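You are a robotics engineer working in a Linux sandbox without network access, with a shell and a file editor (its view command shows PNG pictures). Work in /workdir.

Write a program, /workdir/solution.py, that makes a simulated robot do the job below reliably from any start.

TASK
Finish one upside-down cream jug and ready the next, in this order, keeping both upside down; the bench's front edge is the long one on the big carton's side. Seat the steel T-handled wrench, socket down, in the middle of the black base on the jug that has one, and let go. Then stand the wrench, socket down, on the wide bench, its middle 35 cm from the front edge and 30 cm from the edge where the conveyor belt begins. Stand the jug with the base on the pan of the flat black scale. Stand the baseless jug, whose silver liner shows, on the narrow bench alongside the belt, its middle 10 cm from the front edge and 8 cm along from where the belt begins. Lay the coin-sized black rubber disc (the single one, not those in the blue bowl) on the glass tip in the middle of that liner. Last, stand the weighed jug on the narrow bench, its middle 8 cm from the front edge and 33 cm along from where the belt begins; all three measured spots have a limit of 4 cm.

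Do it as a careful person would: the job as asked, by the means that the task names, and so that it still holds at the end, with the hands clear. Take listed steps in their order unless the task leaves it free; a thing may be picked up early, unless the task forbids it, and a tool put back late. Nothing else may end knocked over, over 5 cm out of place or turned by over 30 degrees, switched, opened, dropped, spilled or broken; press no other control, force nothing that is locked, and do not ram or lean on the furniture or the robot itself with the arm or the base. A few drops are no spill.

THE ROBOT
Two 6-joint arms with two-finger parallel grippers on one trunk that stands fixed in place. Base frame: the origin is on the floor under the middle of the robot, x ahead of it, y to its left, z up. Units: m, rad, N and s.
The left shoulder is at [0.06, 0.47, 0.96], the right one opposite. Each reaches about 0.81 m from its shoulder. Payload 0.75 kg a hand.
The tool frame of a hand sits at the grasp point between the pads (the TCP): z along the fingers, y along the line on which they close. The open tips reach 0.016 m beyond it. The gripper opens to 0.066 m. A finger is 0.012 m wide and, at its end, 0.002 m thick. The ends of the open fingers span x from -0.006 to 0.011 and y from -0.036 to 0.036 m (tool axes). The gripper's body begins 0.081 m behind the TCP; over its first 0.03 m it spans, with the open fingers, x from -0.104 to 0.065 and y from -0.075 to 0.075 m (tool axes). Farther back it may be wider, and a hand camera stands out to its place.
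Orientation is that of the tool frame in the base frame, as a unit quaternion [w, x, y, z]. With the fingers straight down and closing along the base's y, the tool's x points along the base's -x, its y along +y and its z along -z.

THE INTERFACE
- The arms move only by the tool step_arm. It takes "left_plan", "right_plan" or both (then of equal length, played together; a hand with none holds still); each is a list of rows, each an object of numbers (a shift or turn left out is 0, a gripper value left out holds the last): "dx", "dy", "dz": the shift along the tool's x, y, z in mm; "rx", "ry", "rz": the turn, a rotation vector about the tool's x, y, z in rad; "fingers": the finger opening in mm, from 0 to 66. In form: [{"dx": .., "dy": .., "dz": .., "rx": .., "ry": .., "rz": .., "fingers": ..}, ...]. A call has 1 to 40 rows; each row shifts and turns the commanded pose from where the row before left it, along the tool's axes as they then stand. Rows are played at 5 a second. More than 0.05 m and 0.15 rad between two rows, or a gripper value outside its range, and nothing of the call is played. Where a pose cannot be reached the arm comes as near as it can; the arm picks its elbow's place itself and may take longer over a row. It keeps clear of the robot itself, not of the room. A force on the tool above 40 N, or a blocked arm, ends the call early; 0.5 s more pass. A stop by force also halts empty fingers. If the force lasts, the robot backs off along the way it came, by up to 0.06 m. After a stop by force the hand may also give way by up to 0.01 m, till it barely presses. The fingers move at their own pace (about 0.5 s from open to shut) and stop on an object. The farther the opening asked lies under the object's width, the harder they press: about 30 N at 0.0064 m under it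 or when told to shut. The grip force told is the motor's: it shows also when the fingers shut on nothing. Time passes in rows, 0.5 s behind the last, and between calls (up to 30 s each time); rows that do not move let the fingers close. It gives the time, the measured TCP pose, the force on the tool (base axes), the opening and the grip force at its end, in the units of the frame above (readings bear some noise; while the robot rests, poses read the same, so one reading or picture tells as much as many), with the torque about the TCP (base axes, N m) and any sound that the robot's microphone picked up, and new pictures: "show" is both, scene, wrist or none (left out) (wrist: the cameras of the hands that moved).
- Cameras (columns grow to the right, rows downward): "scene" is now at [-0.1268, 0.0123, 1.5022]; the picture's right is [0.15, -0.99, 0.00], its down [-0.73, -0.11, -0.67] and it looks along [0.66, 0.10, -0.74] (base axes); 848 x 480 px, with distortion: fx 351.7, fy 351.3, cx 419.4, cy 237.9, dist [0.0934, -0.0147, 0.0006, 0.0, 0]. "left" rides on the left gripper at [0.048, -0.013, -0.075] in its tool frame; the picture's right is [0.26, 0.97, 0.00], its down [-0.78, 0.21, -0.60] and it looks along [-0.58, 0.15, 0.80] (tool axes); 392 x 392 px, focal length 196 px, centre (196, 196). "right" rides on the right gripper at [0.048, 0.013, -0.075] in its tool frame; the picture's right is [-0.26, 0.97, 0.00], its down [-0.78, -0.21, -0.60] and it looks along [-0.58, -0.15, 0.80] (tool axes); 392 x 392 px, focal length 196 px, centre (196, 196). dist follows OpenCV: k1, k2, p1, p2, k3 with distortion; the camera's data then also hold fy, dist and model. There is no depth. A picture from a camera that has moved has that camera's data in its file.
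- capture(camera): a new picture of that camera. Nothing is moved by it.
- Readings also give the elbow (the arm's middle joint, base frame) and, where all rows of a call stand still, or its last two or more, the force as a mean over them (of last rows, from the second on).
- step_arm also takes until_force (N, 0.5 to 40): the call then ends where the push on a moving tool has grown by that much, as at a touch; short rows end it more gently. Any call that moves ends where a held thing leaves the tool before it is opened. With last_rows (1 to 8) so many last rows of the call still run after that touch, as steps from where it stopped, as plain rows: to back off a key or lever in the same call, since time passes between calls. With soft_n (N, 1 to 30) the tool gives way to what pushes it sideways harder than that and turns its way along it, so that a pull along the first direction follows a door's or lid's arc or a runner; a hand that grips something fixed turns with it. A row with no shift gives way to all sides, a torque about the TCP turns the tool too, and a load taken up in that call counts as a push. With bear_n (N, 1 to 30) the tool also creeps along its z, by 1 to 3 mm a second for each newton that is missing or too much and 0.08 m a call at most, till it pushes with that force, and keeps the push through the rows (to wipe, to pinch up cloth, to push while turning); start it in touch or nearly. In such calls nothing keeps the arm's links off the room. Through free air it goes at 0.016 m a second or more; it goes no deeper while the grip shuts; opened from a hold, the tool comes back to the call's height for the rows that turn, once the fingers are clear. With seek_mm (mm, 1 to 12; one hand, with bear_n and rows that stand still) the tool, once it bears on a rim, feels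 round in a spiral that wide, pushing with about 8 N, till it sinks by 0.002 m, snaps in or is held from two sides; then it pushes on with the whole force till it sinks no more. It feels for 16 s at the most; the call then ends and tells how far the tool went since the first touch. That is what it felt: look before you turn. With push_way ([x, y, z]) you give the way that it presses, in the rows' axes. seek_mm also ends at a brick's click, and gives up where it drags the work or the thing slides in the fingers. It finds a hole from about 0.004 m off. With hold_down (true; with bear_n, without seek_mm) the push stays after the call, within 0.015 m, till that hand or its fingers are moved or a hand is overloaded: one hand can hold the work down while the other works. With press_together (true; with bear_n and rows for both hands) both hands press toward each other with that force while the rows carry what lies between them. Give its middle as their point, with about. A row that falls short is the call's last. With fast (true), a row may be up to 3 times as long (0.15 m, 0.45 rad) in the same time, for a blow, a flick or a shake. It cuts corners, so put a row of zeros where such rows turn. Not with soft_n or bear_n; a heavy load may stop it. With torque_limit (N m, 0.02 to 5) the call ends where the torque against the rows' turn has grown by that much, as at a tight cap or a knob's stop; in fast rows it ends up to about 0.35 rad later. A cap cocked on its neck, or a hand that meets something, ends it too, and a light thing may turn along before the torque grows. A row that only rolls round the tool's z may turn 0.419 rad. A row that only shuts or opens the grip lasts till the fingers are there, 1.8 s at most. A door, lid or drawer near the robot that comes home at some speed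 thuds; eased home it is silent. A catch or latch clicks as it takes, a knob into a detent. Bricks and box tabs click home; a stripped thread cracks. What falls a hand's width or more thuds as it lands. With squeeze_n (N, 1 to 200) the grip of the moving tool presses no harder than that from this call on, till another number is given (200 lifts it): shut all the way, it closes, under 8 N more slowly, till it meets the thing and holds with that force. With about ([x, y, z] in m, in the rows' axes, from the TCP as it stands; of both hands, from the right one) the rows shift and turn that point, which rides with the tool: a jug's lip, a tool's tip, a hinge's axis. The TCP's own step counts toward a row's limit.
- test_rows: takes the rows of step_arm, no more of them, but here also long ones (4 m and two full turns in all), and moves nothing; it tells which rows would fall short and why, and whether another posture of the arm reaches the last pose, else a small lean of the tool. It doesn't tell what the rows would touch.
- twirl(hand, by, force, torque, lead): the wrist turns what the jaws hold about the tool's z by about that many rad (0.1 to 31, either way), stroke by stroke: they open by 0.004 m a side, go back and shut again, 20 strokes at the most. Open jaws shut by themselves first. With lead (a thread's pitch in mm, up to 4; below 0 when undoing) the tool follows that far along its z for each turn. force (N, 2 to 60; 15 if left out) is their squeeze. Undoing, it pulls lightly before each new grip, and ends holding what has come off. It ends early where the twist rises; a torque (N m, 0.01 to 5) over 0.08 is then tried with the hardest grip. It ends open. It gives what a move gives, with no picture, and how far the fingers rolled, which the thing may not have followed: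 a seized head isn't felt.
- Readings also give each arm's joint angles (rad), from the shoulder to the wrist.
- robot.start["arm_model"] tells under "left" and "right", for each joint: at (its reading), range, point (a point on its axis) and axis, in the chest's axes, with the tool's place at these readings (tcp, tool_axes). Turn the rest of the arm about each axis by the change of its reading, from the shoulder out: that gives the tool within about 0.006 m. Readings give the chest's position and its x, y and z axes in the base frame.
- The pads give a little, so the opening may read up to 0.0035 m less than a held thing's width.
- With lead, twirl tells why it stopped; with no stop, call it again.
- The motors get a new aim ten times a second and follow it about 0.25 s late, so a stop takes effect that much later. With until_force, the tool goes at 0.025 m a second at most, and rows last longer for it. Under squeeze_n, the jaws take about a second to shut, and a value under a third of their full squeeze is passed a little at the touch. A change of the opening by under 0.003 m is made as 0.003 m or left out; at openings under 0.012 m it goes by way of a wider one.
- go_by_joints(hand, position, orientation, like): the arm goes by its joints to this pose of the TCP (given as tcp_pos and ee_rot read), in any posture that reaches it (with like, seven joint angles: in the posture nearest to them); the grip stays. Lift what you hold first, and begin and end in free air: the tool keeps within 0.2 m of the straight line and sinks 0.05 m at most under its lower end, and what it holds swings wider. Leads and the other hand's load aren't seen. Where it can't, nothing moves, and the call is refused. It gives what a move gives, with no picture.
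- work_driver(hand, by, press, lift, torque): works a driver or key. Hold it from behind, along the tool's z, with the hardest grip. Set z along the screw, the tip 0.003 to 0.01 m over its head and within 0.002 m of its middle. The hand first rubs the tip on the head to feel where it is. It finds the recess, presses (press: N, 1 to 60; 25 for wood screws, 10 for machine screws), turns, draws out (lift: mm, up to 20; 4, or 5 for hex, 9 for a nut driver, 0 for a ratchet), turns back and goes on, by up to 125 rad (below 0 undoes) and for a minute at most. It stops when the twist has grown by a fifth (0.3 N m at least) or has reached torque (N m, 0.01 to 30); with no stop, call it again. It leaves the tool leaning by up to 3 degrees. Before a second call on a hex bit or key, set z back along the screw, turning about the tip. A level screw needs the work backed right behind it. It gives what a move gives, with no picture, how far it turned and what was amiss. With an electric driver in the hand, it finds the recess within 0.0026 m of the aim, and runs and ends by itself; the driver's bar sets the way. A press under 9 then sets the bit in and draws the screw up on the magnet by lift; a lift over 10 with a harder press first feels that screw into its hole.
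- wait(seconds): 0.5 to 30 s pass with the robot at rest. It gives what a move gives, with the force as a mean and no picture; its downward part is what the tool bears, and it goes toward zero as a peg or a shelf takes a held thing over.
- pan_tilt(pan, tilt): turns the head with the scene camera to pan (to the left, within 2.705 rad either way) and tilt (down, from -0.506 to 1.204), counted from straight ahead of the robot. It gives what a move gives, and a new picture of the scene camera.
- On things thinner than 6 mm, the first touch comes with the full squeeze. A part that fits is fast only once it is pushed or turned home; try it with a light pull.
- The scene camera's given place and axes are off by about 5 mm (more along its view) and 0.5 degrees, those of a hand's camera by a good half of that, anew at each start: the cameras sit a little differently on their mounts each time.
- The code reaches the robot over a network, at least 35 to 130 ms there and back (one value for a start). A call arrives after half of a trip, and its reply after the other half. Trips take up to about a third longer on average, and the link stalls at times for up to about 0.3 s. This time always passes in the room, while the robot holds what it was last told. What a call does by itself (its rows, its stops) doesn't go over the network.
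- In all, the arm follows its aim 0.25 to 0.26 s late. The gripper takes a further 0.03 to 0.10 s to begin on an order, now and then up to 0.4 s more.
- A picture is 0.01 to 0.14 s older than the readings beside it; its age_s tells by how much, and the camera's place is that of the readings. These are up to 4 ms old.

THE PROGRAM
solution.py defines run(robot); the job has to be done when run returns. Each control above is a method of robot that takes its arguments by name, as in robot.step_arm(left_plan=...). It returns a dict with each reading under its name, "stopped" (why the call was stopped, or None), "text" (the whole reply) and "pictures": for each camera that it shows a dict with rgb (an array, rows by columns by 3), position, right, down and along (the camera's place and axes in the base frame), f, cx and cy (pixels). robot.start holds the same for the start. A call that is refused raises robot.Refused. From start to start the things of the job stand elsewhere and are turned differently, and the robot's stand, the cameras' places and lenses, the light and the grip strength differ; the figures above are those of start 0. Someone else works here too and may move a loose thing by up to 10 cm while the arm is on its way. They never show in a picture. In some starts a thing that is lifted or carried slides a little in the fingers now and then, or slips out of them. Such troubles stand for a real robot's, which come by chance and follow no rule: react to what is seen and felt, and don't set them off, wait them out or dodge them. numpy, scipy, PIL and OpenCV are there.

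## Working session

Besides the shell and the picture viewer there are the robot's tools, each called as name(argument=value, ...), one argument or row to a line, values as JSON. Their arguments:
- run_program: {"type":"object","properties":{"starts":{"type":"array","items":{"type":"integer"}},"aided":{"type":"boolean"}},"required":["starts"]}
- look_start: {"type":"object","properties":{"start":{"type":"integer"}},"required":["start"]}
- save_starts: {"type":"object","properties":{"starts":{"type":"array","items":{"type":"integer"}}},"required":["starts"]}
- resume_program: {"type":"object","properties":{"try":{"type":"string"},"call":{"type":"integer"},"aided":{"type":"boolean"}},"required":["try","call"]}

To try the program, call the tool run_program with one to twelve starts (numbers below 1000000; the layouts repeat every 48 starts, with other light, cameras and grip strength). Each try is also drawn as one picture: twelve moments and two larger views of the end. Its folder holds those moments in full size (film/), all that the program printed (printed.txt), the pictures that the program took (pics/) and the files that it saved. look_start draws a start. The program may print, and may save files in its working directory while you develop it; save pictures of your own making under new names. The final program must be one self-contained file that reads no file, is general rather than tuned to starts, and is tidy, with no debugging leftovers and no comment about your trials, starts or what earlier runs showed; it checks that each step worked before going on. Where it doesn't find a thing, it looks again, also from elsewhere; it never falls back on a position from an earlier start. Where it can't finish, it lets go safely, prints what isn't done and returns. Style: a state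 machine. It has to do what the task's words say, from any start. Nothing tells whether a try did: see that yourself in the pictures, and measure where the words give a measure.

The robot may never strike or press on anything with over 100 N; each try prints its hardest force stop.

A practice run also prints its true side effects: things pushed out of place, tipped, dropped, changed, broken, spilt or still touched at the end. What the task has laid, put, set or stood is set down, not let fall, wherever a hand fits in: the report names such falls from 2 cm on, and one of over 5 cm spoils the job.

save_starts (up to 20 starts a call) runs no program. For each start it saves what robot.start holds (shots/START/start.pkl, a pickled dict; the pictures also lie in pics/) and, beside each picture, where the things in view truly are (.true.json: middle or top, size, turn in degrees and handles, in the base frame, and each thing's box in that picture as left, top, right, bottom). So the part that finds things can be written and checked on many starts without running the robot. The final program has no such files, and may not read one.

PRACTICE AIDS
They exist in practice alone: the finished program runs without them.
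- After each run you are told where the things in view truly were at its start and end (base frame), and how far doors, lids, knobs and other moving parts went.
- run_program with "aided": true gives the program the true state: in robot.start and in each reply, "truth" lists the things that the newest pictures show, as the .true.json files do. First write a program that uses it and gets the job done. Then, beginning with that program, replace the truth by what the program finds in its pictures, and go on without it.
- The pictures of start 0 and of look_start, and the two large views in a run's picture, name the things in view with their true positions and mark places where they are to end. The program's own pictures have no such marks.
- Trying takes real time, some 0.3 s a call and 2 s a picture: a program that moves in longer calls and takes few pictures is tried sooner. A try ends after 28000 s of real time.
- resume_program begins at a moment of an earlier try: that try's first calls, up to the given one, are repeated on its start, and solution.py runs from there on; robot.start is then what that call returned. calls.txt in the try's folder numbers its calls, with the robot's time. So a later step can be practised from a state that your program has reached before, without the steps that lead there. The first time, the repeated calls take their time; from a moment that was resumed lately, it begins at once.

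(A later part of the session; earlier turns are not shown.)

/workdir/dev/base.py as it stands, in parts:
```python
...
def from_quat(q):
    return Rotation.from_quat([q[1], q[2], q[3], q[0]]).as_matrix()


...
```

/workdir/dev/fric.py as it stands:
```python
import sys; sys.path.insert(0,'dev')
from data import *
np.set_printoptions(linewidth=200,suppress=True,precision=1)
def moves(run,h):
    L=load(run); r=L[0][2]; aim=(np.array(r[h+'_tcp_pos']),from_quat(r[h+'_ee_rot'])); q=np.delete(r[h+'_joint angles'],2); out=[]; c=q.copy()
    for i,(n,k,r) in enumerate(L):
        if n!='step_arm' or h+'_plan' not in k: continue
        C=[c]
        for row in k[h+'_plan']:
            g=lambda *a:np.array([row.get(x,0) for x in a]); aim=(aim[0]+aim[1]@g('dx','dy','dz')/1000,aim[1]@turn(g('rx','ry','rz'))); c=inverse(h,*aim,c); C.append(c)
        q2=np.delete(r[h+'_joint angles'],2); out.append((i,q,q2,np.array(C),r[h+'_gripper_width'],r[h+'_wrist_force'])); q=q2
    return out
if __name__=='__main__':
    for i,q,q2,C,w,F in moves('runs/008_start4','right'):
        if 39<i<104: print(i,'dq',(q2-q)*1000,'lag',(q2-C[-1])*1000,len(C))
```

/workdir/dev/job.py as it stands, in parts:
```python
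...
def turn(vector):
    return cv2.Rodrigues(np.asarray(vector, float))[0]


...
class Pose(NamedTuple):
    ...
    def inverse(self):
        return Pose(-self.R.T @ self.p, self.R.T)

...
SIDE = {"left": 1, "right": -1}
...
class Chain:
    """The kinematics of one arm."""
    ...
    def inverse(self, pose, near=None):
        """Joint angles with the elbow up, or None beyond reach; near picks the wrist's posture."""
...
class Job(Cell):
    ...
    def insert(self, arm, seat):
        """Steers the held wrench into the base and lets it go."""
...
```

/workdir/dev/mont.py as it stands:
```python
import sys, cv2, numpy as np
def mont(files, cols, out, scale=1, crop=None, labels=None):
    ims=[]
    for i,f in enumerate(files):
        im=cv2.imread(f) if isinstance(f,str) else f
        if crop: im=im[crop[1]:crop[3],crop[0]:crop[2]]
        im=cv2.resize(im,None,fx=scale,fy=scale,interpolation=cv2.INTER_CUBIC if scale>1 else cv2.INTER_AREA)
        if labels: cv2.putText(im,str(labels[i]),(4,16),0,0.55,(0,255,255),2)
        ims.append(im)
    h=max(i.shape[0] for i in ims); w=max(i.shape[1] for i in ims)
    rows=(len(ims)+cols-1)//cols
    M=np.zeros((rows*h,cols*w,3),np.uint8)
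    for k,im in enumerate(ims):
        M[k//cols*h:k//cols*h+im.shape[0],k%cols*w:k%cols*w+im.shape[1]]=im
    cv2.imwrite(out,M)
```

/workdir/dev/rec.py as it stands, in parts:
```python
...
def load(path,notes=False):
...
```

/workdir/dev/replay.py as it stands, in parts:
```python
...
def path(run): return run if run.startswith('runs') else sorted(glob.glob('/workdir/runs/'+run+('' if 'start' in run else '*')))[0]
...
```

```bash
cd /workdir && cat > dev/fl.py <<'EOF'
import sys; sys.path.insert(0,'/workdir/dev')
import rec,numpy as np
from job import *
np.set_printoptions(linewidth=220,suppress=True,precision=1)
L=rec.load('/workdir/runs/'+sys.argv[1]); h=sys.argv[2]
for i in range(int(sys.argv[3]),int(sys.argv[4])+1):
    n,k,r=L[i]; rows=k.get(h+'_plan',[]); q=np.delete(np.array(r[h+'_joint angles']),2)
    tot=np.sum([[x.get(c,0) for c in('dx','dy','dz')] for x in rows],0) if rows else ''
    print(i,n[:4],len(rows),tot,'p',np.array(r[h+'_tcp_pos'])*1000,'q',np.degrees(q),'F',np.array(r[h+'_wrist_force']),'T',r[h+'_ft_torque'],'w',r[h+'_gripper_width'],(r.get('stopped')or'')[11:18])
EOF
./py dev/fl.py 024_start2 left 86 108; ./py dev/fl.py 024_start12 left 52 62;  ./py dev/fl.py 024_start4 left 74 90
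```

```text
86 step 1 [0. 0. 0.] p [ 453.6  -58.3 1047.1] q [53.  27.  74.   3.8 17.8 80.2] F [-14.2  16.1  -3.2] T [-0.09, -0.11, 0.0] w 0.066 
87 step 2 [ 9.   5.6 12.3] p [ 453.9  -67.4 1035.2] q [54.3 29.1 72.8 -6.4 17.2 91.5] F [-10.4  16.9  -0.5] T [0.31, 0.27, 0.02] w 0.04 
88 step 6 [ 0.8  1.  31.2] p [ 469.9  -89.7 1019.9] q [54.4 35.8 64.3 -6.3 19.  91.5] F [-13.1  20.8  -2.8] T [0.04, 0.11, -0.02] w 0.04 
89 step 3 [-0.6 -0.8  7.5] p [ 474.   -95.7 1017.9] q [54.4 37.4 61.8 -6.  19.5 91.2] F [-15.7  22.3  -2.5] T [-0.24, -0.22, 0.0] w 0.04 
90 step 1 [ -1.1 -13.7  -9.9] p [ 473.9  -95.6 1017.2] q [54.4 37.6 61.6 -5.9 19.8 91.2] F [-6.3  8.9 -4.4] T [0.04, -0.06, 0.04] w 0.04 
91 step 6 [0. 0. 0.] p [ 475.2  -95.3 1020.3] q [54.3 37.4 61.4 -6.7 19.8 91. ] F [-2.6  3.4 -0.2] T [-0.13, -0.23, -0.04] w 0.0076 
92 step 5 [ -5.5 -50.1 -34.3] p [ 474.6  -95.3 1020.5] q [54.3 37.4 61.5 -6.1 19.9 89.8] F [-1.3  1.4  0. ] T [-0.02, -0.25, -0.04] w 0.0076 row 4 (
93 step 6 [ -8.6 -57.1 -39.6] p [ 475.1  -94.  1021.1] q [54.4 37.2 61.7 -7.5 19.9 90.7] F [-1.1  1.6  0. ] T [-0.21, -0.29, -0.02] w 0.0076 row 6 (
94 step 7 [ -7.9 -66.2 -39.6] p [ 475.9  -94.7 1024.4] q [54.3 37.2 61.1 -7.  20.2 90.5] F [ 14.1 -21.5 -19.6] T [-0.12, -0.47, -0.06] w 0.0076 
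95 step 1 [0. 0. 0.] p [ 475.8  -94.8 1025.3] q [54.3 37.2 61.  -7.  20.2 90.5] F [ 15.2 -22.1 -18.6] T [-0.08, -0.46, -0.05] w 0.0076 
96 step 15 [-415.5  101.8 -119. ] p [ 475.3  -93.2 1022.2] q [54.3 37.1 61.6 -6.8 20.2 90.5] F [-6.1  8.8 -5.8] T [-0.26, -0.33, 0.01] w 0.0076 row 3 (
97 step 17 [-423.    37.2 -157.9] p [ 481.1  -88.9 1023.5] q [53.7 37.  61.7 -6.8 20.  89.7] F [-5.4  6.6 -2.9] T [-0.13, -0.42, -0.01] w 0.0076 row 6 (
98 step 17 [-415.8   37.2 -157. ] p [ 481.1  -87.8 1021.7] q [53.7 36.8 62.4 -7.8 19.5 91.6] F [-3.1  3.4 -2.5] T [-0.27, -0.31, 0.0] w 0.0076 row 6 (
99 step 16 [-415.2   35.4 -157.2] p [ 485.3  -80.6 1020.6] q [53.  36.3 63.1 -7.1 19.9 91.3] F [-17.2  21.8  -7.4] T [-0.25, -0.32, 0.05] w 0.0076 row 5 (
100 step 5 [ -6.9 -57.2 -40.3] p [ 483.8  -82.  1021.4] q [53.2 36.2 63.2 -7.3 19.8 90.8] F [ 0.6 -2.2  0.9] T [0.02, -0.27, 0.05] w 0.0076 row 5 (
101 step 6 [-11.5 -62.5 -41.6] p [ 483.8  -80.8 1020.7] q [53.1 36.1 63.4 -7.  19.9 91. ] F [ 0.3 -1.4  0.7] T [-0.08, -0.2, 0.03] w 0.0076 row 6 (
102 step 7 [-10.7 -64.3 -40.9] p [ 484.2  -81.2 1023.6] q [53.2 36.1 62.9 -7.9 20.1 91.7] F [-0.2 -1.   0.2] T [0.01, -0.32, -0.03] w 0.0076 row 7 (
103 step 6 [-10.1 -57.4 -38.7] p [ 484.   -81.4 1023.6] q [53.2 36.1 63.  -7.8 20.  91.6] F [ 0.  -0.5  0.1] T [-0.1, -0.27, -0.03] w 0.0076 row 6 (
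104 step 2 [-0.5 -0.2  0.9] p [ 483.3  -82.4 1023. ] q [53.2 36.1 63.1 -7.2 19.8 90.7] F [ 4.2 -6.5  3.2] T [0.41, 0.14, 0.06] w 0.0076 
105 step 1 [0.3 2.6 1.4] p [ 483.8  -82.3 1023. ] q [53.2 36.1 63.2 -7.8 19.4 91.3] F [ 2.4 -4.4  4.2] T [0.43, 0.13, 0.05] w 0.0076 
106 step 1 [0.3 2.6 1.4] p [ 484.1  -82.9 1021.7] q [53.2 36.3 63.3 -8.  19.  91.6] F [ 3.2 -3.5  3.8] T [0.47, 0.18, 0.06] w 0.0076 
107 step 1 [0.3 2.6 1.4] p [ 484.2  -82.9 1020.3] q [53.3 36.3 63.8 -8.3 18.1 92.4] F [ 4.9 -8.7  5.7] T [0.41, 0.25, 0.07] w 0.0076 
108 step 1 [ -1.  -15.5  -7.5] p [ 483.9  -83.3 1020.2] q [53.3 36.3 63.7 -8.4 18.3 92.3] F [-8.5 10.1 -7.5] T [-0.27, -0.36, 0.01] w 0.0076 
52 step 6 [ 2.4  0.5 32.4] p [ 482.9 -133.  1022.7] q [53.7 44.8 51.3 15.9 16.8 77.1] F [-16.8  20.9  -2.6] T [-0.27, -0.11, 0.1] w 0.04 
53 step 3 [ 1.3 -0.4  7.7] p [ 485.9 -139.7 1019.7] q [53.9 47.1 47.6 14.3 18.1 78.9] F [-16.8  23.2  -2.3] T [-0.31, -0.14, 0.08] w 0.04 
54 step 1 [ -0.  -16.1  -8.8] p [ 485.9 -140.3 1021. ] q [54.  47.2 47.6 14.1 17.8 79.1] F [ 3.9 -4.4  0.3] T [0.3, 0.15, -0.09] w 0.04 
55 step 6 [0. 0. 0.] p [ 486.1 -140.5 1022.4] q [53.9 47.1 47.6 14.1 17.5 79.1] F [ 8.5 -9.8  0.6] T [-0.04, 0.0, 0.04] w 0.007 
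56 step 5 [  4.8 -57.6 -29.9] p [ 484.7 -140.  1023.3] q [53.9 46.9 47.5 15.  18.4 77.6] F [-5.1  6.  -0.2] T [-0.29, -0.25, 0.12] w 0.007 row 5 (
57 step 7 [  4.7 -85.9 -39.9] p [ 485.6 -141.3 1026.2] q [54.  46.9 47.6 14.5 17.1 77.2] F [-4.6  5.6 -3.1] T [-0.24, -0.25, 0.1] w 0.007 row 6 (
58 step 8 [  5.1 -79.8 -39.8] p [ 485.1 -141.3 1024. ] q [54.1 46.9 48.  14.6 16.8 78. ] F [-4.2  3.5 -1.5] T [-0.17, -0.33, 0.07] w 0.007 row 7 (
59 step 9 [  4.5 -90.5 -41.5] p [ 486.1 -142.3 1035.7] q [54.1 46.9 45.9 12.7 18.3 78.8] F [-5.6  6.2 -3.7] T [-0.25, -0.3, 0.09] w 0.007 row 9 (
60 step 3 [  1.1 -22.4  -9.1] p [ 487.  -143.  1036.1] q [54.1 46.9 46.5 13.7 16.6 77.2] F [ 11.8 -15.2  -2.8] T [0.43, -0.02, -0.07] w 0.007 
61 step 1 [-0.1  2.9  0.9] p [ 486.7 -143.3 1035.7] q [54.1 46.9 46.8 14.4 16.3 76.6] F [ 16.2 -18.7  -2. ] T [0.52, -0.01, -0.08] w 0.007 
62 step 1 [-0.1  2.9  0.9] p [ 486.9 -143.3 1034.2] q [54.1 46.9 47.4 15.2 15.3 76.4] F [ 18.5 -21.6  -0.2] T [0.38, 0.13, -0.16] w 0.007 
74 step 6 [-0.8 -3.5 30.1] p [ 430.3  -80.3 1026.8] q [ 58.2  28.5  77.7 -37.7  11.5 133.9] F [-7.  15.3  0.9] T [-0.26, -0.16, -0.25] w 0.04 
75 step 3 [-0.4 -1.5  7. ] p [ 435.7  -84.6 1025.5] q [ 58.2  29.9  75.5 -37.7  12.6 133.7] F [-5.7 16.4  0.1] T [-0.32, -0.11, -0.21] w 0.04 
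76 step 1 [  1.9 -11.7  -8.4] p [ 435.8  -85.  1026.4] q [ 58.2  29.9  75.5 -38.1  12.3 134. ] F [  3.5 -10.4  -1.5] T [0.32, 0.07, 0.26] w 0.04 
77 step 6 [0. 0. 0.] p [ 435.9  -84.4 1028.9] q [ 58.1  29.7  75.5 -38.2  12.3 134.3] F [ 3.8 -6.5 -0.6] T [-0.2, -0.08, -0.15] w 0.0069 
78 step 6 [  2.5 -58.2 -29.7] p [ 434.2  -84.  1061.9] q [ 58.3  27.9  72.2 -28.1  16.6 122.8] F [  1.4  -1.4 -14.1] T [-0.19, -0.42, -0.24] w 0.0069 
79 step 1 [0. 0. 0.] p [ 434.4  -84.2 1063. ] q [ 58.3  27.9  72.1 -28.   16.7 122.8] F [  2.7  -2.4 -13.6] T [-0.18, -0.44, -0.22] w 0.0069 
80 step 29 [-562.     4.7  -38.7] p [ 678.9  410.6 1076.3] q [ 4.  17.7 85.7 22.8 11.8 68.4] F [-4.4  1.4 -1.8] T [0.17, -0.03, -0.05] w 0.0069 
81 go_b 0  p [697.  425.4 924.2] q [  3.9  32.9  93.5  -1.4 -13.7  91.5] F [3.7 0.4 2.4] T [0.27, 0.4, -0.01] w 0.0069 
82 step 6 [ 20.5 103.8  21. ] p [674.5 403.9 823.8] q [  4.   43.   98.1 -14.2 -27.6 103.4] F [ 3.2 -0.8  0.7] T [0.35, 0.34, 0.13] w 0.0069 
83 step 1 [0. 0. 0.] p [673.6 404.  823.1] q [  4.   43.   98.3 -14.2 -27.8 103.4] F [1.9 0.2 1. ] T [0.43, 0.3, 0.03] w 0.0069 
84 step 5 [-2.8 14.7  6.4] p [670.2 403.3 804.6] q [  1.9  44.9  96.7 -30.3 -27.3 118. ] F [-15.4   0.2   1.7] T [0.06, -0.5, -0.05] w 0.0069 
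85 step 1 [0. 0. 0.] p [670.2 403.4 804.5] q [  1.9  44.9  96.7 -30.8 -27.2 118.2] F [-14.   -0.1   1.7] T [0.03, -0.52, -0.06] w 0.0068 
86 step 6 [-1.9 12.8  5. ] p [673.4 406.9 791.1] q [  3.7  48.4  97.4 -12.3 -34.  101. ] F [3.  0.5 1.4] T [0.41, 0.4, -0.1] w 0.0068 
87 step 3 [-0.9 -1.9  3.4] p [673.1 407.1 788.1] q [  3.8  48.8  97.3 -11.2 -34.4 100.4] F [-12.4   1.8   4.5] T [0.32, 0.36, -0.02] w 0.0068 
88 step 1 [-0.2  2.8  1. ] p [674.3 406.8 787.8] q [  3.8  49.1  97.  -11.2 -34.7 100.3] F [-12.5   2.2   6.2] T [0.3, 0.5, -0.17] w 0.0068 
89 step 1 [-0.2  2.8  1. ] p [675.2 407.2 787.5] q [  3.8  49.4  96.8 -11.  -35.  100.4] F [-12.9   2.2   6.9] T [0.23, 0.56, -0.15] w 0.0068 
90 step 1 [ 0.5 -8.3 -1.7] p [675.4 406.8 787.7] q [  3.8  49.4  96.8 -11.4 -35.1 100.5] F [ 2.3  0.  -2. ] T [0.08, 0.4, 0.19] w 0.0068 
```

```bash
cd /workdir && cat dev/stiff.py; cat dev/fric2.py | head -50
```

```text
from job import *; import rec,glob,sys
np.set_printoptions(suppress=True,precision=2,linewidth=200)
def pose(r,h):
    w,x,y,z=r[h+'_ee_rot']; return Pose(np.array(r[h+'_tcp_pos']),Rotation.from_quat([x,y,z,w]).as_matrix())
def jac(C,q):
    T=C.forward(q); J=[]
    for e in np.eye(6):
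        U=C.forward(q+1e-5*e); J.append(np.r_[U.p-T.p,turn_of(U.R@T.R.T)]/1e-5)
    return np.array(J).T
def samples(run):
    L=rec.load(run); aim={h:pose(L[0][2],h) for h in SIDE}; out=[]; last={}
    for n,(nm,k,r) in enumerate(L[1:],1):
        for h in SIDE:
            if nm=='go_by_joints' and k['hand']==h:
                w,x,y,z=k['orientation']; aim[h]=Pose(np.array(k['position']),Rotation.from_quat([x,y,z,w]).as_matrix())
            elif nm=='step_arm' and h+'_plan' in k:
                for w in k[h+'_plan']: aim[h]=aim[h]@Pose(np.array([w.get(a,0) for a in('dx','dy','dz')])/1000,turn([w.get(a,0) for a in('rx','ry','rz')]))
            else: continue
            if r['stopped'] or 'out of reach' in r.get('text',''): aim[h]=pose(r,h); continue
            C=Chain(h); q=np.delete(r[h+'_joint angles'],2); c=C.inverse(aim[h],q)
            if c is None: continue
            tau=jac(C,q).T@np.r_[r[h+'_wrist_force'],r[h+'_ft_torque']]
            out.append(dict(n=n,h=h,q=q,lag=q-c,tau=tau,F=np.array(r[h+'_wrist_force']),d=C.stretch(q),dq=q-last.get(h,q),w=r[h+'_gripper_width'],g=r[h+'_grip_force'],reach=length((pose(r,h).p-C.shoulder)[:2]))); last[h]=q
    return out
if __name__=='__main__':
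  for run in sys.argv[1:]:
    S=samples('runs/'+run)
    for h in SIDE:
        s=[x for x in S if x['h']==h and abs(x['q'][4])>.3 and np.abs(x['lag']).max()<.1]; lag=np.array([x['lag'] for x in s]); tau=np.array([x['tau'] for x in s])
        K=[np.polyfit(lag[:,j],tau[:,j],1) for j in range(6)]
        print(run,h,'K',np.array(K)[:,0],'off',np.array(K)[:3,1],'res',np.array([np.std(tau[:,j]-np.polyval(K[j],lag[:,j])) for j in range(3)]))
        for j in (1,2):
          for loaded in (0,1):
            for sg in (1,-1):
                t=[(x['reach'],x['tau'][j]) for x in s if x['dq'][j]*sg>.015 and (x['g']>20)==loaded]
                if len(t)>2: t=np.array(t); print('   j',j,'load',loaded,'way',sg,len(t),'reach %.2f tau %.2f +- %.2f'%(t[:,0].mean(),t[:,1].mean(),t[:,1].std()),end=';')
          print()
        print('   top F',[(x['n'],round(length(x['F'])),round(x['d'],3)) for x in sorted(s,key=lambda x:-length(x['F']))[:5]].__repr__().replace('np.float64',''))
from fric import *
rows={j:[] for j in range(6)}
for ri,run in enumerate(RUNS):
  for hi,h in enumerate(('left','right')):
    way=np.zeros(6)
    for i,q,q2,C,w,F in moves(run,h):
        if len(C)>3 and np.abs(C[-1]-C[0]).max()>.02:
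            k=max(0,len(C)-8); d=C[-1]-C[k]; e=C[-1]-C[max(0,len(C)-5)]
            way=np.where((np.abs(d)>.04)&(d*e>=0),np.sign(d),0)
            p,R,el,wr=forward(h,q2); S=SHOULDER[h]; rr=lambda a,b:np.hypot(*(a-b)[:2])
            for j in range(6):
                if way[j]: rows[j].append((ri*2+hi,way[j],rr((p+wr)/2,S),rr((p+wr)/2,S)-rr(el,S),(q2-C[-1])[j]*1000))
for j in range(6):
    A=np.array(rows[j]); s=A[:,1]; r=A[:,2] if j!=2 else A[:,3]
    X=np.c_[np.ones(len(A)),r,-s,-s*r] if j in(1,2) else np.c_[np.ones(len(A)),-s]; c=np.linalg.lstsq(X,A[:,4],rcond=None)[0]; e=A[:,4]-X@c
    print(j,len(A),c,'sd',e.std().round(1),'per arm mean sd',np.std([e[A[:,0]==k].mean() for k in range(24)]).round(1),'per arm band sd',np.std([(e*s)[A[:,0]==k].mean() for k in range(24)]).round(1))
for j in (1,2):
    A=np.array(rows[j])
    for lo in np.arange(.1,.6,.05):
        m=(A[:,j+1]>=lo)&(A[:,j+1]<lo+.05)
        print(j,round(lo,2),*[f"{s:+d}: n{(m&(A[:,1]==s)).sum()} {A[m&(A[:,1]==s),4].mean():.0f}±{A[m&(A[:,1]==s),4].std():.0f}" for s in (1,-1) if (m&(A[:,1]==s)).sum()])
A=np.array(rows[3]); print([round(A[A[:,0]==k,4].mean()) for k in range(24) if (A[:,0]==k).any()])
```

```bash
cd /workdir && ./py dev/stiff.py 024_start2 024_start12 024_start4 019_start0
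```

```text
024_start2 left K [ -7.06 142.58 197.24   1.55 -20.09   2.25] off [-0.23 -0.16 -0.04] res [1.72 1.53 2.53]
   j 1 load 0 way 1 16 reach 0.66 tau -0.94 +- 0.82;   j 1 load 0 way -1 15 reach 0.43 tau 1.63 +- 1.64;
   j 2 load 0 way 1 14 reach 0.46 tau -3.11 +- 1.72;   j 2 load 0 way -1 17 reach 0.62 tau 3.43 +- 1.03;
   top F [(154, 38, (0.562)), (180, 33, (0.555)), (95, 33, (0.55)), (94, 32, (0.549)), (179, 31, (0.555))]
024_start2 right K [   9.63   50.71  466.63    5.33 -173.07    1.74] off [ 0.05  0.28 -1.45] res [0.53 2.69 2.5 ]
   j 1 load 0 way 1 16 reach 0.35 tau -1.23 +- 1.50;   j 1 load 0 way -1 12 reach 0.32 tau 1.71 +- 1.88;   j 1 load 1 way -1 3 reach 0.48 tau 4.34 +- 1.78;
   j 2 load 0 way 1 16 reach 0.33 tau -2.78 +- 1.59;   j 2 load 0 way -1 10 reach 0.33 tau 2.46 +- 2.36;   j 2 load 1 way 1 7 reach 0.51 tau -5.54 +- 1.04;   j 2 load 1 way -1 6 reach 0.51 tau 7.65 +- 1.69;
   top F [(29, 27, (0.527)), (50, 26, (0.526)), (30, 26, (0.517)), (27, 26, (0.544)), (38, 26, (0.518))]
024_start12 left K [  3.53 119.01 272.92   8.43  42.15   1.41] off [-0.03 -1.56 -2.26] res [0.67 1.26 1.16]
   j 1 load 0 way 1 8 reach 0.58 tau -1.95 +- 1.03;   j 1 load 0 way -1 19 reach 0.34 tau 2.13 +- 1.06;
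   j 2 load 0 way 1 15 reach 0.51 tau -1.92 +- 1.47;   j 2 load 0 way -1 11 reach 0.27 tau 2.04 +- 0.58;
   top F [(53, 29, (0.576)), (2, 19, (0.51)), (3, 19, (0.51)), (178, 17, (0.402)), (98, 17, (0.379))]
024_start12 right K [  7.54  47.12 527.89  -3.86 -59.83   0.56] off [ 0.03  0.64 -1.63] res [0.38 2.23 1.87]
   j 1 load 0 way 1 5 reach 0.39 tau -0.96 +- 1.39;   j 1 load 0 way -1 5 reach 0.35 tau 1.53 +- 2.08;   j 1 load 1 way -1 3 reach 0.46 tau 2.33 +- 3.18;
   j 2 load 0 way 1 5 reach 0.31 tau -3.43 +- 0.60;   j 2 load 0 way -1 4 reach 0.43 tau 3.86 +- 0.63;   j 2 load 1 way 1 3 reach 0.48 tau -4.92 +- 0.20;
   top F [(29, 26, (0.507)), (28, 25, (0.505)), (30, 24, (0.507)), (27, 24, (0.505)), (35, 23, (0.497))]
024_start4 left K [  7.79  59.95 316.51  16.1  127.09   6.18] off [-0.03 -0.73 -0.98] res [0.45 1.85 2.5 ]
   j 1 load 0 way 1 17 reach 0.51 tau 0.16 +- 1.56;   j 1 load 0 way -1 34 reach 0.38 tau 1.07 +- 1.38;   j 1 load 1 way 1 4 reach 0.60 tau 1.02 +- 2.21;
   j 2 load 0 way 1 27 reach 0.42 tau -2.99 +- 1.36;   j 2 load 0 way -1 18 reach 0.43 tau 3.54 +- 1.32;   j 2 load 1 way -1 4 reach 0.56 tau 5.97 +- 1.89;
   top F [(144, 23, (0.525)), (145, 22, (0.525)), (143, 22, (0.5)), (146, 21, (0.526)), (300, 20, (0.521))]
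024_start4 right K [ 14.45  63.21 351.86   8.12  28.34   1.  ] off [ 0.02 -0.08 -0.24] res [0.46 2.08 2.84]
   j 1 load 0 way 1 27 reach 0.44 tau -0.93 +- 1.68;   j 1 load 0 way -1 23 reach 0.38 tau 1.19 +- 1.68;   j 1 load 1 way -1 4 reach 0.45 tau 3.91 +- 2.19;
   j 2 load 0 way 1 22 reach 0.36 tau -3.80 +- 1.35;   j 2 load 0 way -1 12 reach 0.46 tau 4.51 +- 1.51;   j 2 load 1 way 1 8 reach 0.50 tau -3.78 +- 1.79;   j 2 load 1 way -1 5 reach 0.49 tau 6.67 +- 1.75;
   top F [(115, 27, (0.51)), (194, 26, (0.532)), (198, 26, (0.526)), (113, 26, (0.515)), (195, 26, (0.532))]
019_start0 left K [  -9.08  -32.11 -104.95    3.22  -83.26    2.56] off [0.08 1.39 3.27] res [0.54 1.18 2.98]
   j 1 load 0 way 1 4 reach 0.39 tau 1.59 +- 1.03;
   j 2 load 0 way -1 4 reach 0.39 tau 4.54 +- 0.99;
   top F [(360, 28, (0.593)), (361, 28, (0.593)), (362, 23, (0.593)), (363, 19, (0.593)), (358, 17, (0.536))]
019_start0 right K [  17.96   75.47  374.84    4.59 -153.69    0.49] off [ 0.07 -0.03  1.04] res [0.53 2.83 3.16]
   j 1 load 0 way 1 38 reach 0.46 tau -0.83 +- 2.64;   j 1 load 0 way -1 42 reach 0.41 tau 2.24 +- 2.30;   j 1 load 1 way 1 14 reach 0.51 tau 3.74 +- 1.73;   j 1 load 1 way -1 9 reach 0.50 tau 5.24 +- 2.84;
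   j 2 load 0 way 1 44 reach 0.42 tau -3.55 +- 1.25;   j 2 load 0 way -1 44 reach 0.47 tau 4.16 +- 1.69;   j 2 load 1 way 1 21 reach 0.51 tau -4.83 +- 1.40;   j 2 load 1 way -1 33 reach 0.51 tau 6.98 +- 1.71;
   top F [(46, 35, (0.592)), (47, 32, (0.592)), (325, 29, (0.539)), (26, 29, (0.543)), (317, 29, (0.547))]
```

```bash
cd /workdir && cat > dev/mo.py <<'EOF'
import sys,glob,cv2; sys.path.insert(0,'/workdir/dev')
from mont import mont
cols,scale=int(sys.argv[1]),float(sys.argv[2]); ims=[]
for a in sys.argv[3:]:
    if 'start' in a: run=a; continue
    n=''.join(c for c in a if c.isdigit()); sh=a[len(n):]
    f=sorted(glob.glob(f'/workdir/runs/{run}/ov/{int(n):03d}_*{sh}*.jpg'))[-1]
    ims.append(cv2.imread(f))
h=min(i.shape[0] for i in ims); ims=[i[:h] for i in ims]
import numpy as np
while len(ims)%cols: ims.append(ims[0]*0)
im=np.vstack([np.hstack(ims[i:i+cols]) for i in range(0,len(ims),cols)])
cv2.imwrite('/workdir/view/a.png',cv2.resize(im,None,fx=scale,fy=scale,interpolation=cv2.INTER_AREA))
EOF
./py dev/mo.py 3 0.66 024_start4 57 65 024_start2 72 84 024_start12 46 50
```

```text
(no output)
```

View /workdir/view/a.png

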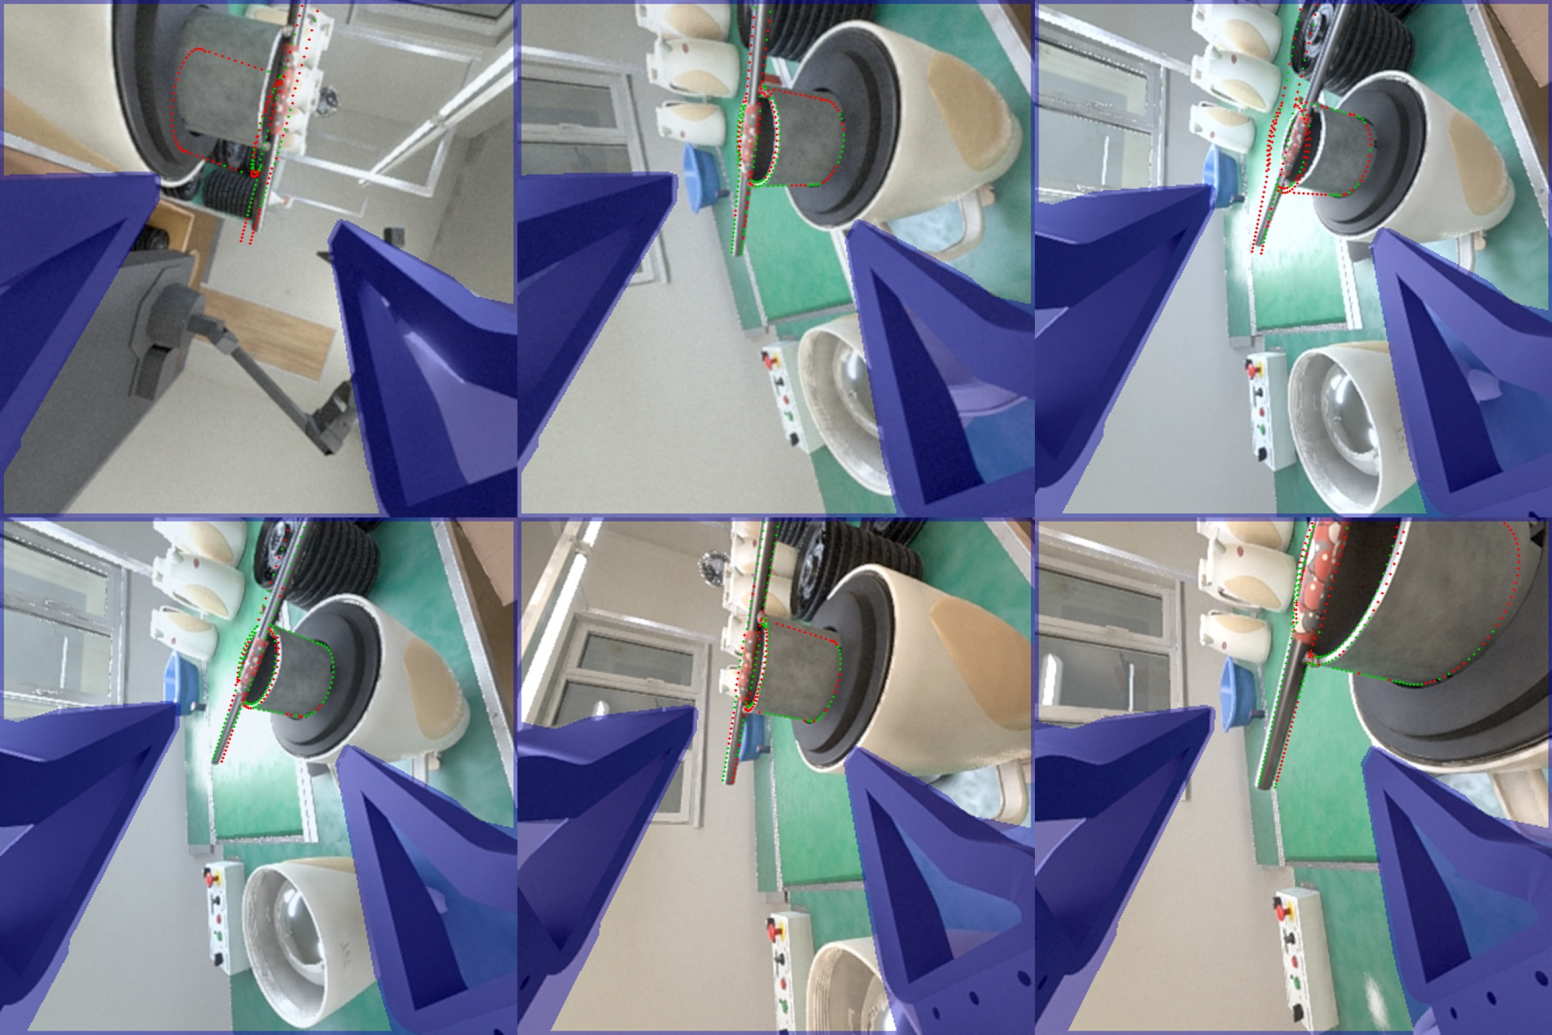

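```bash
cd /workdir && cat > dev/moves.py <<'EOF'
"""per-call joint moves from a run's log: start q, commanded start/end, end q"""
import sys; sys.path.insert(0,'/workdir/dev')
from job import *; import rec,glob
np.set_printoptions(suppress=True,precision=1,linewidth=220)
def pose(r,h):
    w,x,y,z=r[h+'_ee_rot']; return Pose(np.array(r[h+'_tcp_pos']),Rotation.from_quat([x,y,z,w]).as_matrix())
def moves(run):
    L=rec.load('/workdir/runs/'+run); aim={h:pose(L[0][2],h) for h in SIDE}; out=[]
    for n,(nm,k,r) in enumerate(L[1:],1):
        for h in SIDE:
            C=Chain(h); q0=np.delete(L[n-1][2][h+'_joint angles'],2); A=[aim[h]]
            if nm=='go_by_joints' and k['hand']==h:
                w,x,y,z=k['orientation']; aim[h]=Pose(np.array(k['position']),Rotation.from_quat([x,y,z,w]).as_matrix()); continue
            elif nm=='step_arm' and h+'_plan' in k:
                for w in k[h+'_plan']: aim[h]=aim[h]@Pose(np.array([w.get(a,0) for a in('dx','dy','dz')])/1000,turn([w.get(a,0) for a in('rx','ry','rz')])); A.append(aim[h])
            else: continue
            if r['stopped'] or 'out of reach' in r.get('text',''): aim[h]=pose(r,h); continue
            q=np.delete(r[h+'_joint angles'],2); c=[C.inverse(a,q) for a in A]
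            if any(x is None for x in c): continue
            out.append(dict(n=n,h=h,q0=q0,q=q,c=np.array(c),w=r[h+'_gripper_width'],g=r[h+'_grip_force'],p=pose(r,h).p,t=r['clock'],F=np.array(r[h+'_wrist_force'])))
    return out
if __name__=='__main__':
    for m in moves(sys.argv[1]):
        if int(sys.argv[2])<=m['n']<=int(sys.argv[3]):
            print(m['n'],len(m['c'])-1,' | '.join('%6.1f %5.1f %5.1f'%((m['c'][-1]-m['c'][0])[j]*1e3,(m['q']-m['q0'])[j]*1e3,(m['q']-m['c'][-1])[j]*1e3) for j in range(6)))
EOF
echo "n rows | dcmd dq lag per joint (mrad)"; ./py dev/moves.py 024_start4 23 46; echo; ./py dev/moves.py 024_start4 191 207
```

```text
n rows | dcmd dq lag per joint (mrad)
23 9   99.2  99.0  -0.9 |  -81.7 -38.0  44.5 |  141.6 127.0  -6.7 |   26.9  15.0  -6.9 | -111.6 -112.0   9.8 |   89.4  89.0   1.1
24 4   -0.0   2.0   1.1 |   -4.1  -2.0  46.7 |   51.4  49.0  -9.1 |    6.7  16.0   2.4 |  -46.8 -45.0  11.6 |   -8.5  -5.0   4.6
25 1    0.0   0.0   1.1 |    0.0  -2.0  44.7 |    0.0   0.0  -9.1 |    0.0   0.0   2.4 |    0.0  -2.0   9.6 |    0.0  -2.0   2.6
26 8    5.5   5.0   0.6 |   -0.1 -14.0  30.8 |   42.8  45.0  -6.9 |  -11.2 -12.0   1.6 |  -49.3 -54.0   4.9 |    8.1   6.0   0.4
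27 1    0.0   0.0   0.6 |    0.0   0.0  30.8 |    0.0   0.0  -6.9 |    0.0   0.0   1.6 |    0.0   0.0   4.9 |    0.0   0.0   0.4
28 3   -0.6   0.0   1.2 |   -1.0  -2.0  29.8 |  -42.1 -26.0   9.3 |    1.0   0.0   0.7 |   38.9  35.0   0.9 |   -1.1  -2.0  -0.5
29 3  -16.3 -16.0   1.6 |  -33.2 -17.0  46.0 |   46.6  28.0  -9.4 |   39.0  37.0  -1.4 |  -53.7 -39.0  15.7 |  -20.9 -19.0   1.4
30 1    0.0   0.0   1.6 |    0.0  -3.0  43.0 |    0.0   3.0  -6.4 |    0.0   0.0  -1.4 |    0.0  -3.0  12.7 |    0.0   0.0   1.4
31 2    5.9   2.0  -2.4 |   56.6   6.0  -7.6 |  -38.9 -17.0  15.5 |    0.3   0.0  -1.7 |   40.2  26.0  -1.5 |   -0.1   0.0   1.5
32 1    0.0   4.0   1.6 |    0.0   0.0  -7.6 |    0.0   0.0  15.5 |    0.0  -2.0  -3.7 |    0.0   0.0  -1.5 |    0.0   1.0   2.5
33 2   -3.3  -2.0   2.9 |    9.6   9.0  -8.2 |   -6.3  -5.0  16.9 |    0.2   5.0   1.1 |    3.3   7.0   2.1 |   -0.8   0.0   3.3
34 1    0.0   0.0   2.9 |    0.0   2.0  -6.2 |    0.0  -2.0  14.9 |    0.0   0.0   1.1 |    0.0   0.0   2.1 |    0.0   0.0   3.3
35 2   -1.4  -4.0   0.3 |    3.2  10.0   0.6 |   -2.5  -9.0   8.3 |   -6.7  -5.0   2.8 |   -9.8  -2.0  10.0 |   -1.5  -1.0   3.8
36 1    0.0   0.0   0.3 |    0.0   0.0   0.6 |    0.0  -1.0   7.3 |    0.0   0.0   2.8 |    0.0  -1.0   9.0 |    0.0   0.0   3.8
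37 2    5.6   4.0  -1.2 |  -43.4  -1.0  43.0 |   14.3  10.0   3.0 |    7.1   0.0  -4.3 |    8.7  -2.0  -1.7 |   -1.5   0.0   5.3
38 1    0.0   0.0  -1.2 |    0.0  -2.0  41.0 |    0.0   2.0   5.0 |    0.0   0.0  -4.3 |    0.0   0.0  -1.7 |    0.0   0.0   5.3
39 2   -5.2   0.0   4.0 |   -3.4  -2.0  42.4 |  -15.2  -7.0  13.2 |    2.0   5.0  -1.3 |    3.6   7.0   1.7 |   -1.2   0.0   6.5
40 1    0.0   0.0   4.0 |    0.0  -2.0  40.4 |    0.0  -2.0  11.2 |    0.0   0.0  -1.3 |    0.0   0.0   1.7 |    0.0   0.0   6.5
41 9   -1.4  -5.0   0.4 |   39.1  -1.0   0.2 |   54.7  42.0  -1.5 |   -7.3  -2.0   4.0 |  -54.4 -49.0   7.0 |    0.4  -4.0   2.1
42 1    0.0   0.0   0.4 |    0.0   1.0   1.2 |    0.0   2.0   0.5 |    0.0   0.0   4.0 |    0.0  -2.0   5.0 |    0.0   0.0   2.1
43 2   -0.2   0.0   0.6 |   -0.0   0.0   1.3 |    9.4   5.0  -3.9 |   -0.6   0.0   4.7 |  -12.8  -7.0  10.8 |    4.1   2.0   0.0
44 1    0.0   0.0   0.6 |    0.7   0.0   0.5 |    9.0   9.0  -3.9 |   -0.2  -1.0   3.9 |   -9.7 -14.0   6.5 |    0.6   0.0  -0.6
45 1    0.0   0.0   0.6 |    0.8   0.0  -0.3 |    8.9   1.0 -11.7 |   -0.2   0.0   4.1 |   -9.7  -7.0   9.2 |    0.6   0.0  -1.1
46 1   -0.0   0.0   0.6 |    0.9  -1.0  -2.3 |    8.7   7.0 -13.5 |   -0.2   0.0   4.3 |   -9.7 -12.0   6.9 |    0.6   0.0  -1.7

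191 14   86.3  89.0  -2.9 |  382.9 379.0 -11.5 | -240.7 -232.0  11.9 |  -93.7 -100.0  -0.6 |   -1.3 -14.0  -4.1 |  207.5 208.0  -6.1
192 1    0.0   2.0  -0.9 |    0.0   2.0  -9.5 |    0.0  -2.0   9.9 |    0.0   0.0  -0.6 |    0.0   0.0  -4.1 |    0.0   0.0  -6.1
193 5   -3.3  -2.0   0.5 |   11.8  17.0  -4.2 |   55.8  33.0 -12.9 |    9.1   7.0  -2.8 |  -63.0 -47.0  11.8 |    3.0  10.0   0.9
194 4    0.2  -4.0  -3.7 |  -45.1  -5.0  35.9 |   43.8  55.0  -1.7 |   -1.1   4.0   2.3 |  -44.5 -53.0   3.4 |   -9.8 -14.0  -3.3
195 1    0.0   0.0  -3.7 |    0.0  -2.0  33.9 |    0.0   0.0  -1.7 |    0.0   0.0   2.3 |    0.0   0.0   3.4 |    0.0   0.0  -3.3
196 2    4.2   2.0  -6.0 |   50.1   9.0  -7.3 |  -20.7 -11.0   8.0 |   -5.1  -5.0   2.4 |   14.5   7.0  -4.2 |   11.8  11.0  -4.1
197 1    0.0   0.0  -6.0 |    0.0   4.0  -3.3 |    0.0  -7.0   1.0 |    0.0   0.0   2.4 |    0.0   7.0   2.8 |    0.0   0.0  -4.1
198 4  -19.8 -12.0   1.8 |  -74.1 -28.0  42.8 |   73.5  56.0 -16.5 |   56.8  52.0  -2.5 |  -87.3 -77.0  13.1 |  -30.7 -18.0   8.7
199 1    0.0   0.0   1.8 |    0.0  -2.0  40.8 |    0.0   2.0 -14.5 |    0.0   2.0  -0.5 |    0.0   0.0  13.1 |    0.0  -1.0   7.7
200 3   10.7   5.0  -3.9 |   65.9  17.0  -8.1 |  -53.8 -30.0   9.3 |  -33.2 -32.0   0.7 |   64.8  51.0  -0.6 |   16.9   8.0  -1.3
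201 1    0.0   0.0  -3.9 |    0.0   0.0  -8.1 |    0.0  -2.0   7.3 |    0.0  -1.0  -0.3 |    0.0   0.0  -0.6 |    0.0   0.0  -1.3
202 2    0.9   0.0  -4.8 |    4.1   6.0  -6.2 |   -7.8 -10.0   5.1 |    6.2   1.0  -5.5 |    1.2   3.0   1.2 |    1.3   0.0  -2.6
203 1    0.0   0.0  -4.8 |    0.0   1.0  -5.2 |    0.0  -2.0   3.1 |    0.0   0.0  -5.5 |    0.0   0.0   1.2 |    0.0   0.0  -2.6
204 4    0.6   4.0  -1.4 |    0.9   2.0  -4.2 |   24.0  11.0  -9.9 |    1.2   0.0  -6.7 |  -22.9 -15.0   9.0 |    1.1   4.0   0.4
205 5   -4.3  -4.0  -1.0 |    4.5   0.0  -8.6 |   17.7  17.0 -10.6 |    1.2   6.0  -1.9 |  -18.6 -25.0   2.6 |   -5.8  -2.0   4.2
206 1    0.0   0.0  -1.0 |    0.0   0.0  -8.6 |    0.0   0.0 -10.6 |    0.0   0.0  -1.9 |    0.0   0.0   2.6 |    0.0   0.0   4.2
207 1   -1.1   4.0   4.0 |  -19.7   0.0  11.1 |  -10.5   2.0   1.9 |  -15.7  -9.0   4.8 |    0.7   0.0   1.9 |   15.3  11.0  -0.1
```

```bash
cd /workdir && cat > /tmp/m.py <<'EOF'
from moves import *
M=[m for r in ('024_start4','024_start2','024_start12','019_start1','019_start4') for m in moves(r)]
for j in range(6):
    d=np.abs(np.array([(m['q']-m['q0'])[j] for m in M])*1e3).round().astype(int); print(j,np.bincount(d[d<16]))
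# end lag by size of the last monotone stretch of command
for j in (0,3,4,2,5):
    for lo,hi in ((3,8),(8,16),(16,40),(40,100),(100,3000)):
        out=[]
        for sg in (1,-1):
            v=[(m['q']-m['c'][-1])[j]*1e3 for m in M if m['g']<20 and lo<=sg*(m['c'][-1]-m['c'][0])[j]*1e3<hi and np.all(sg*np.diff(m['c'][:,j])[-3:]>-5e-4) and abs(m['q'][4])>.4]
            out.append('%+d n%3d %5.1f +- %.1f'%(sg,len(v),np.mean(v),np.std(v)) if v else '')
        print(j,lo,hi,*out)
EOF
PYTHONPATH=dev ./py /tmp/m.py; cat py
```

```text
#!/bin/bash
cd /workdir; PYTHONPATH=$PYTHONPATH:/workdir/dev exec python3 "$@"Traceback (most recent call last):
  File "/tmp/m.py", line 1, in <module>
    from moves import *
  File "/workdir/dev/moves.py", line 3, in <module>
    from job import *; import rec,glob
    ^^^^^^^^^^^^^^^^^
  File "/workdir/dev/job.py", line 11, in <module>
    import cv2
ModuleNotFoundError: No module named 'cv2'
```

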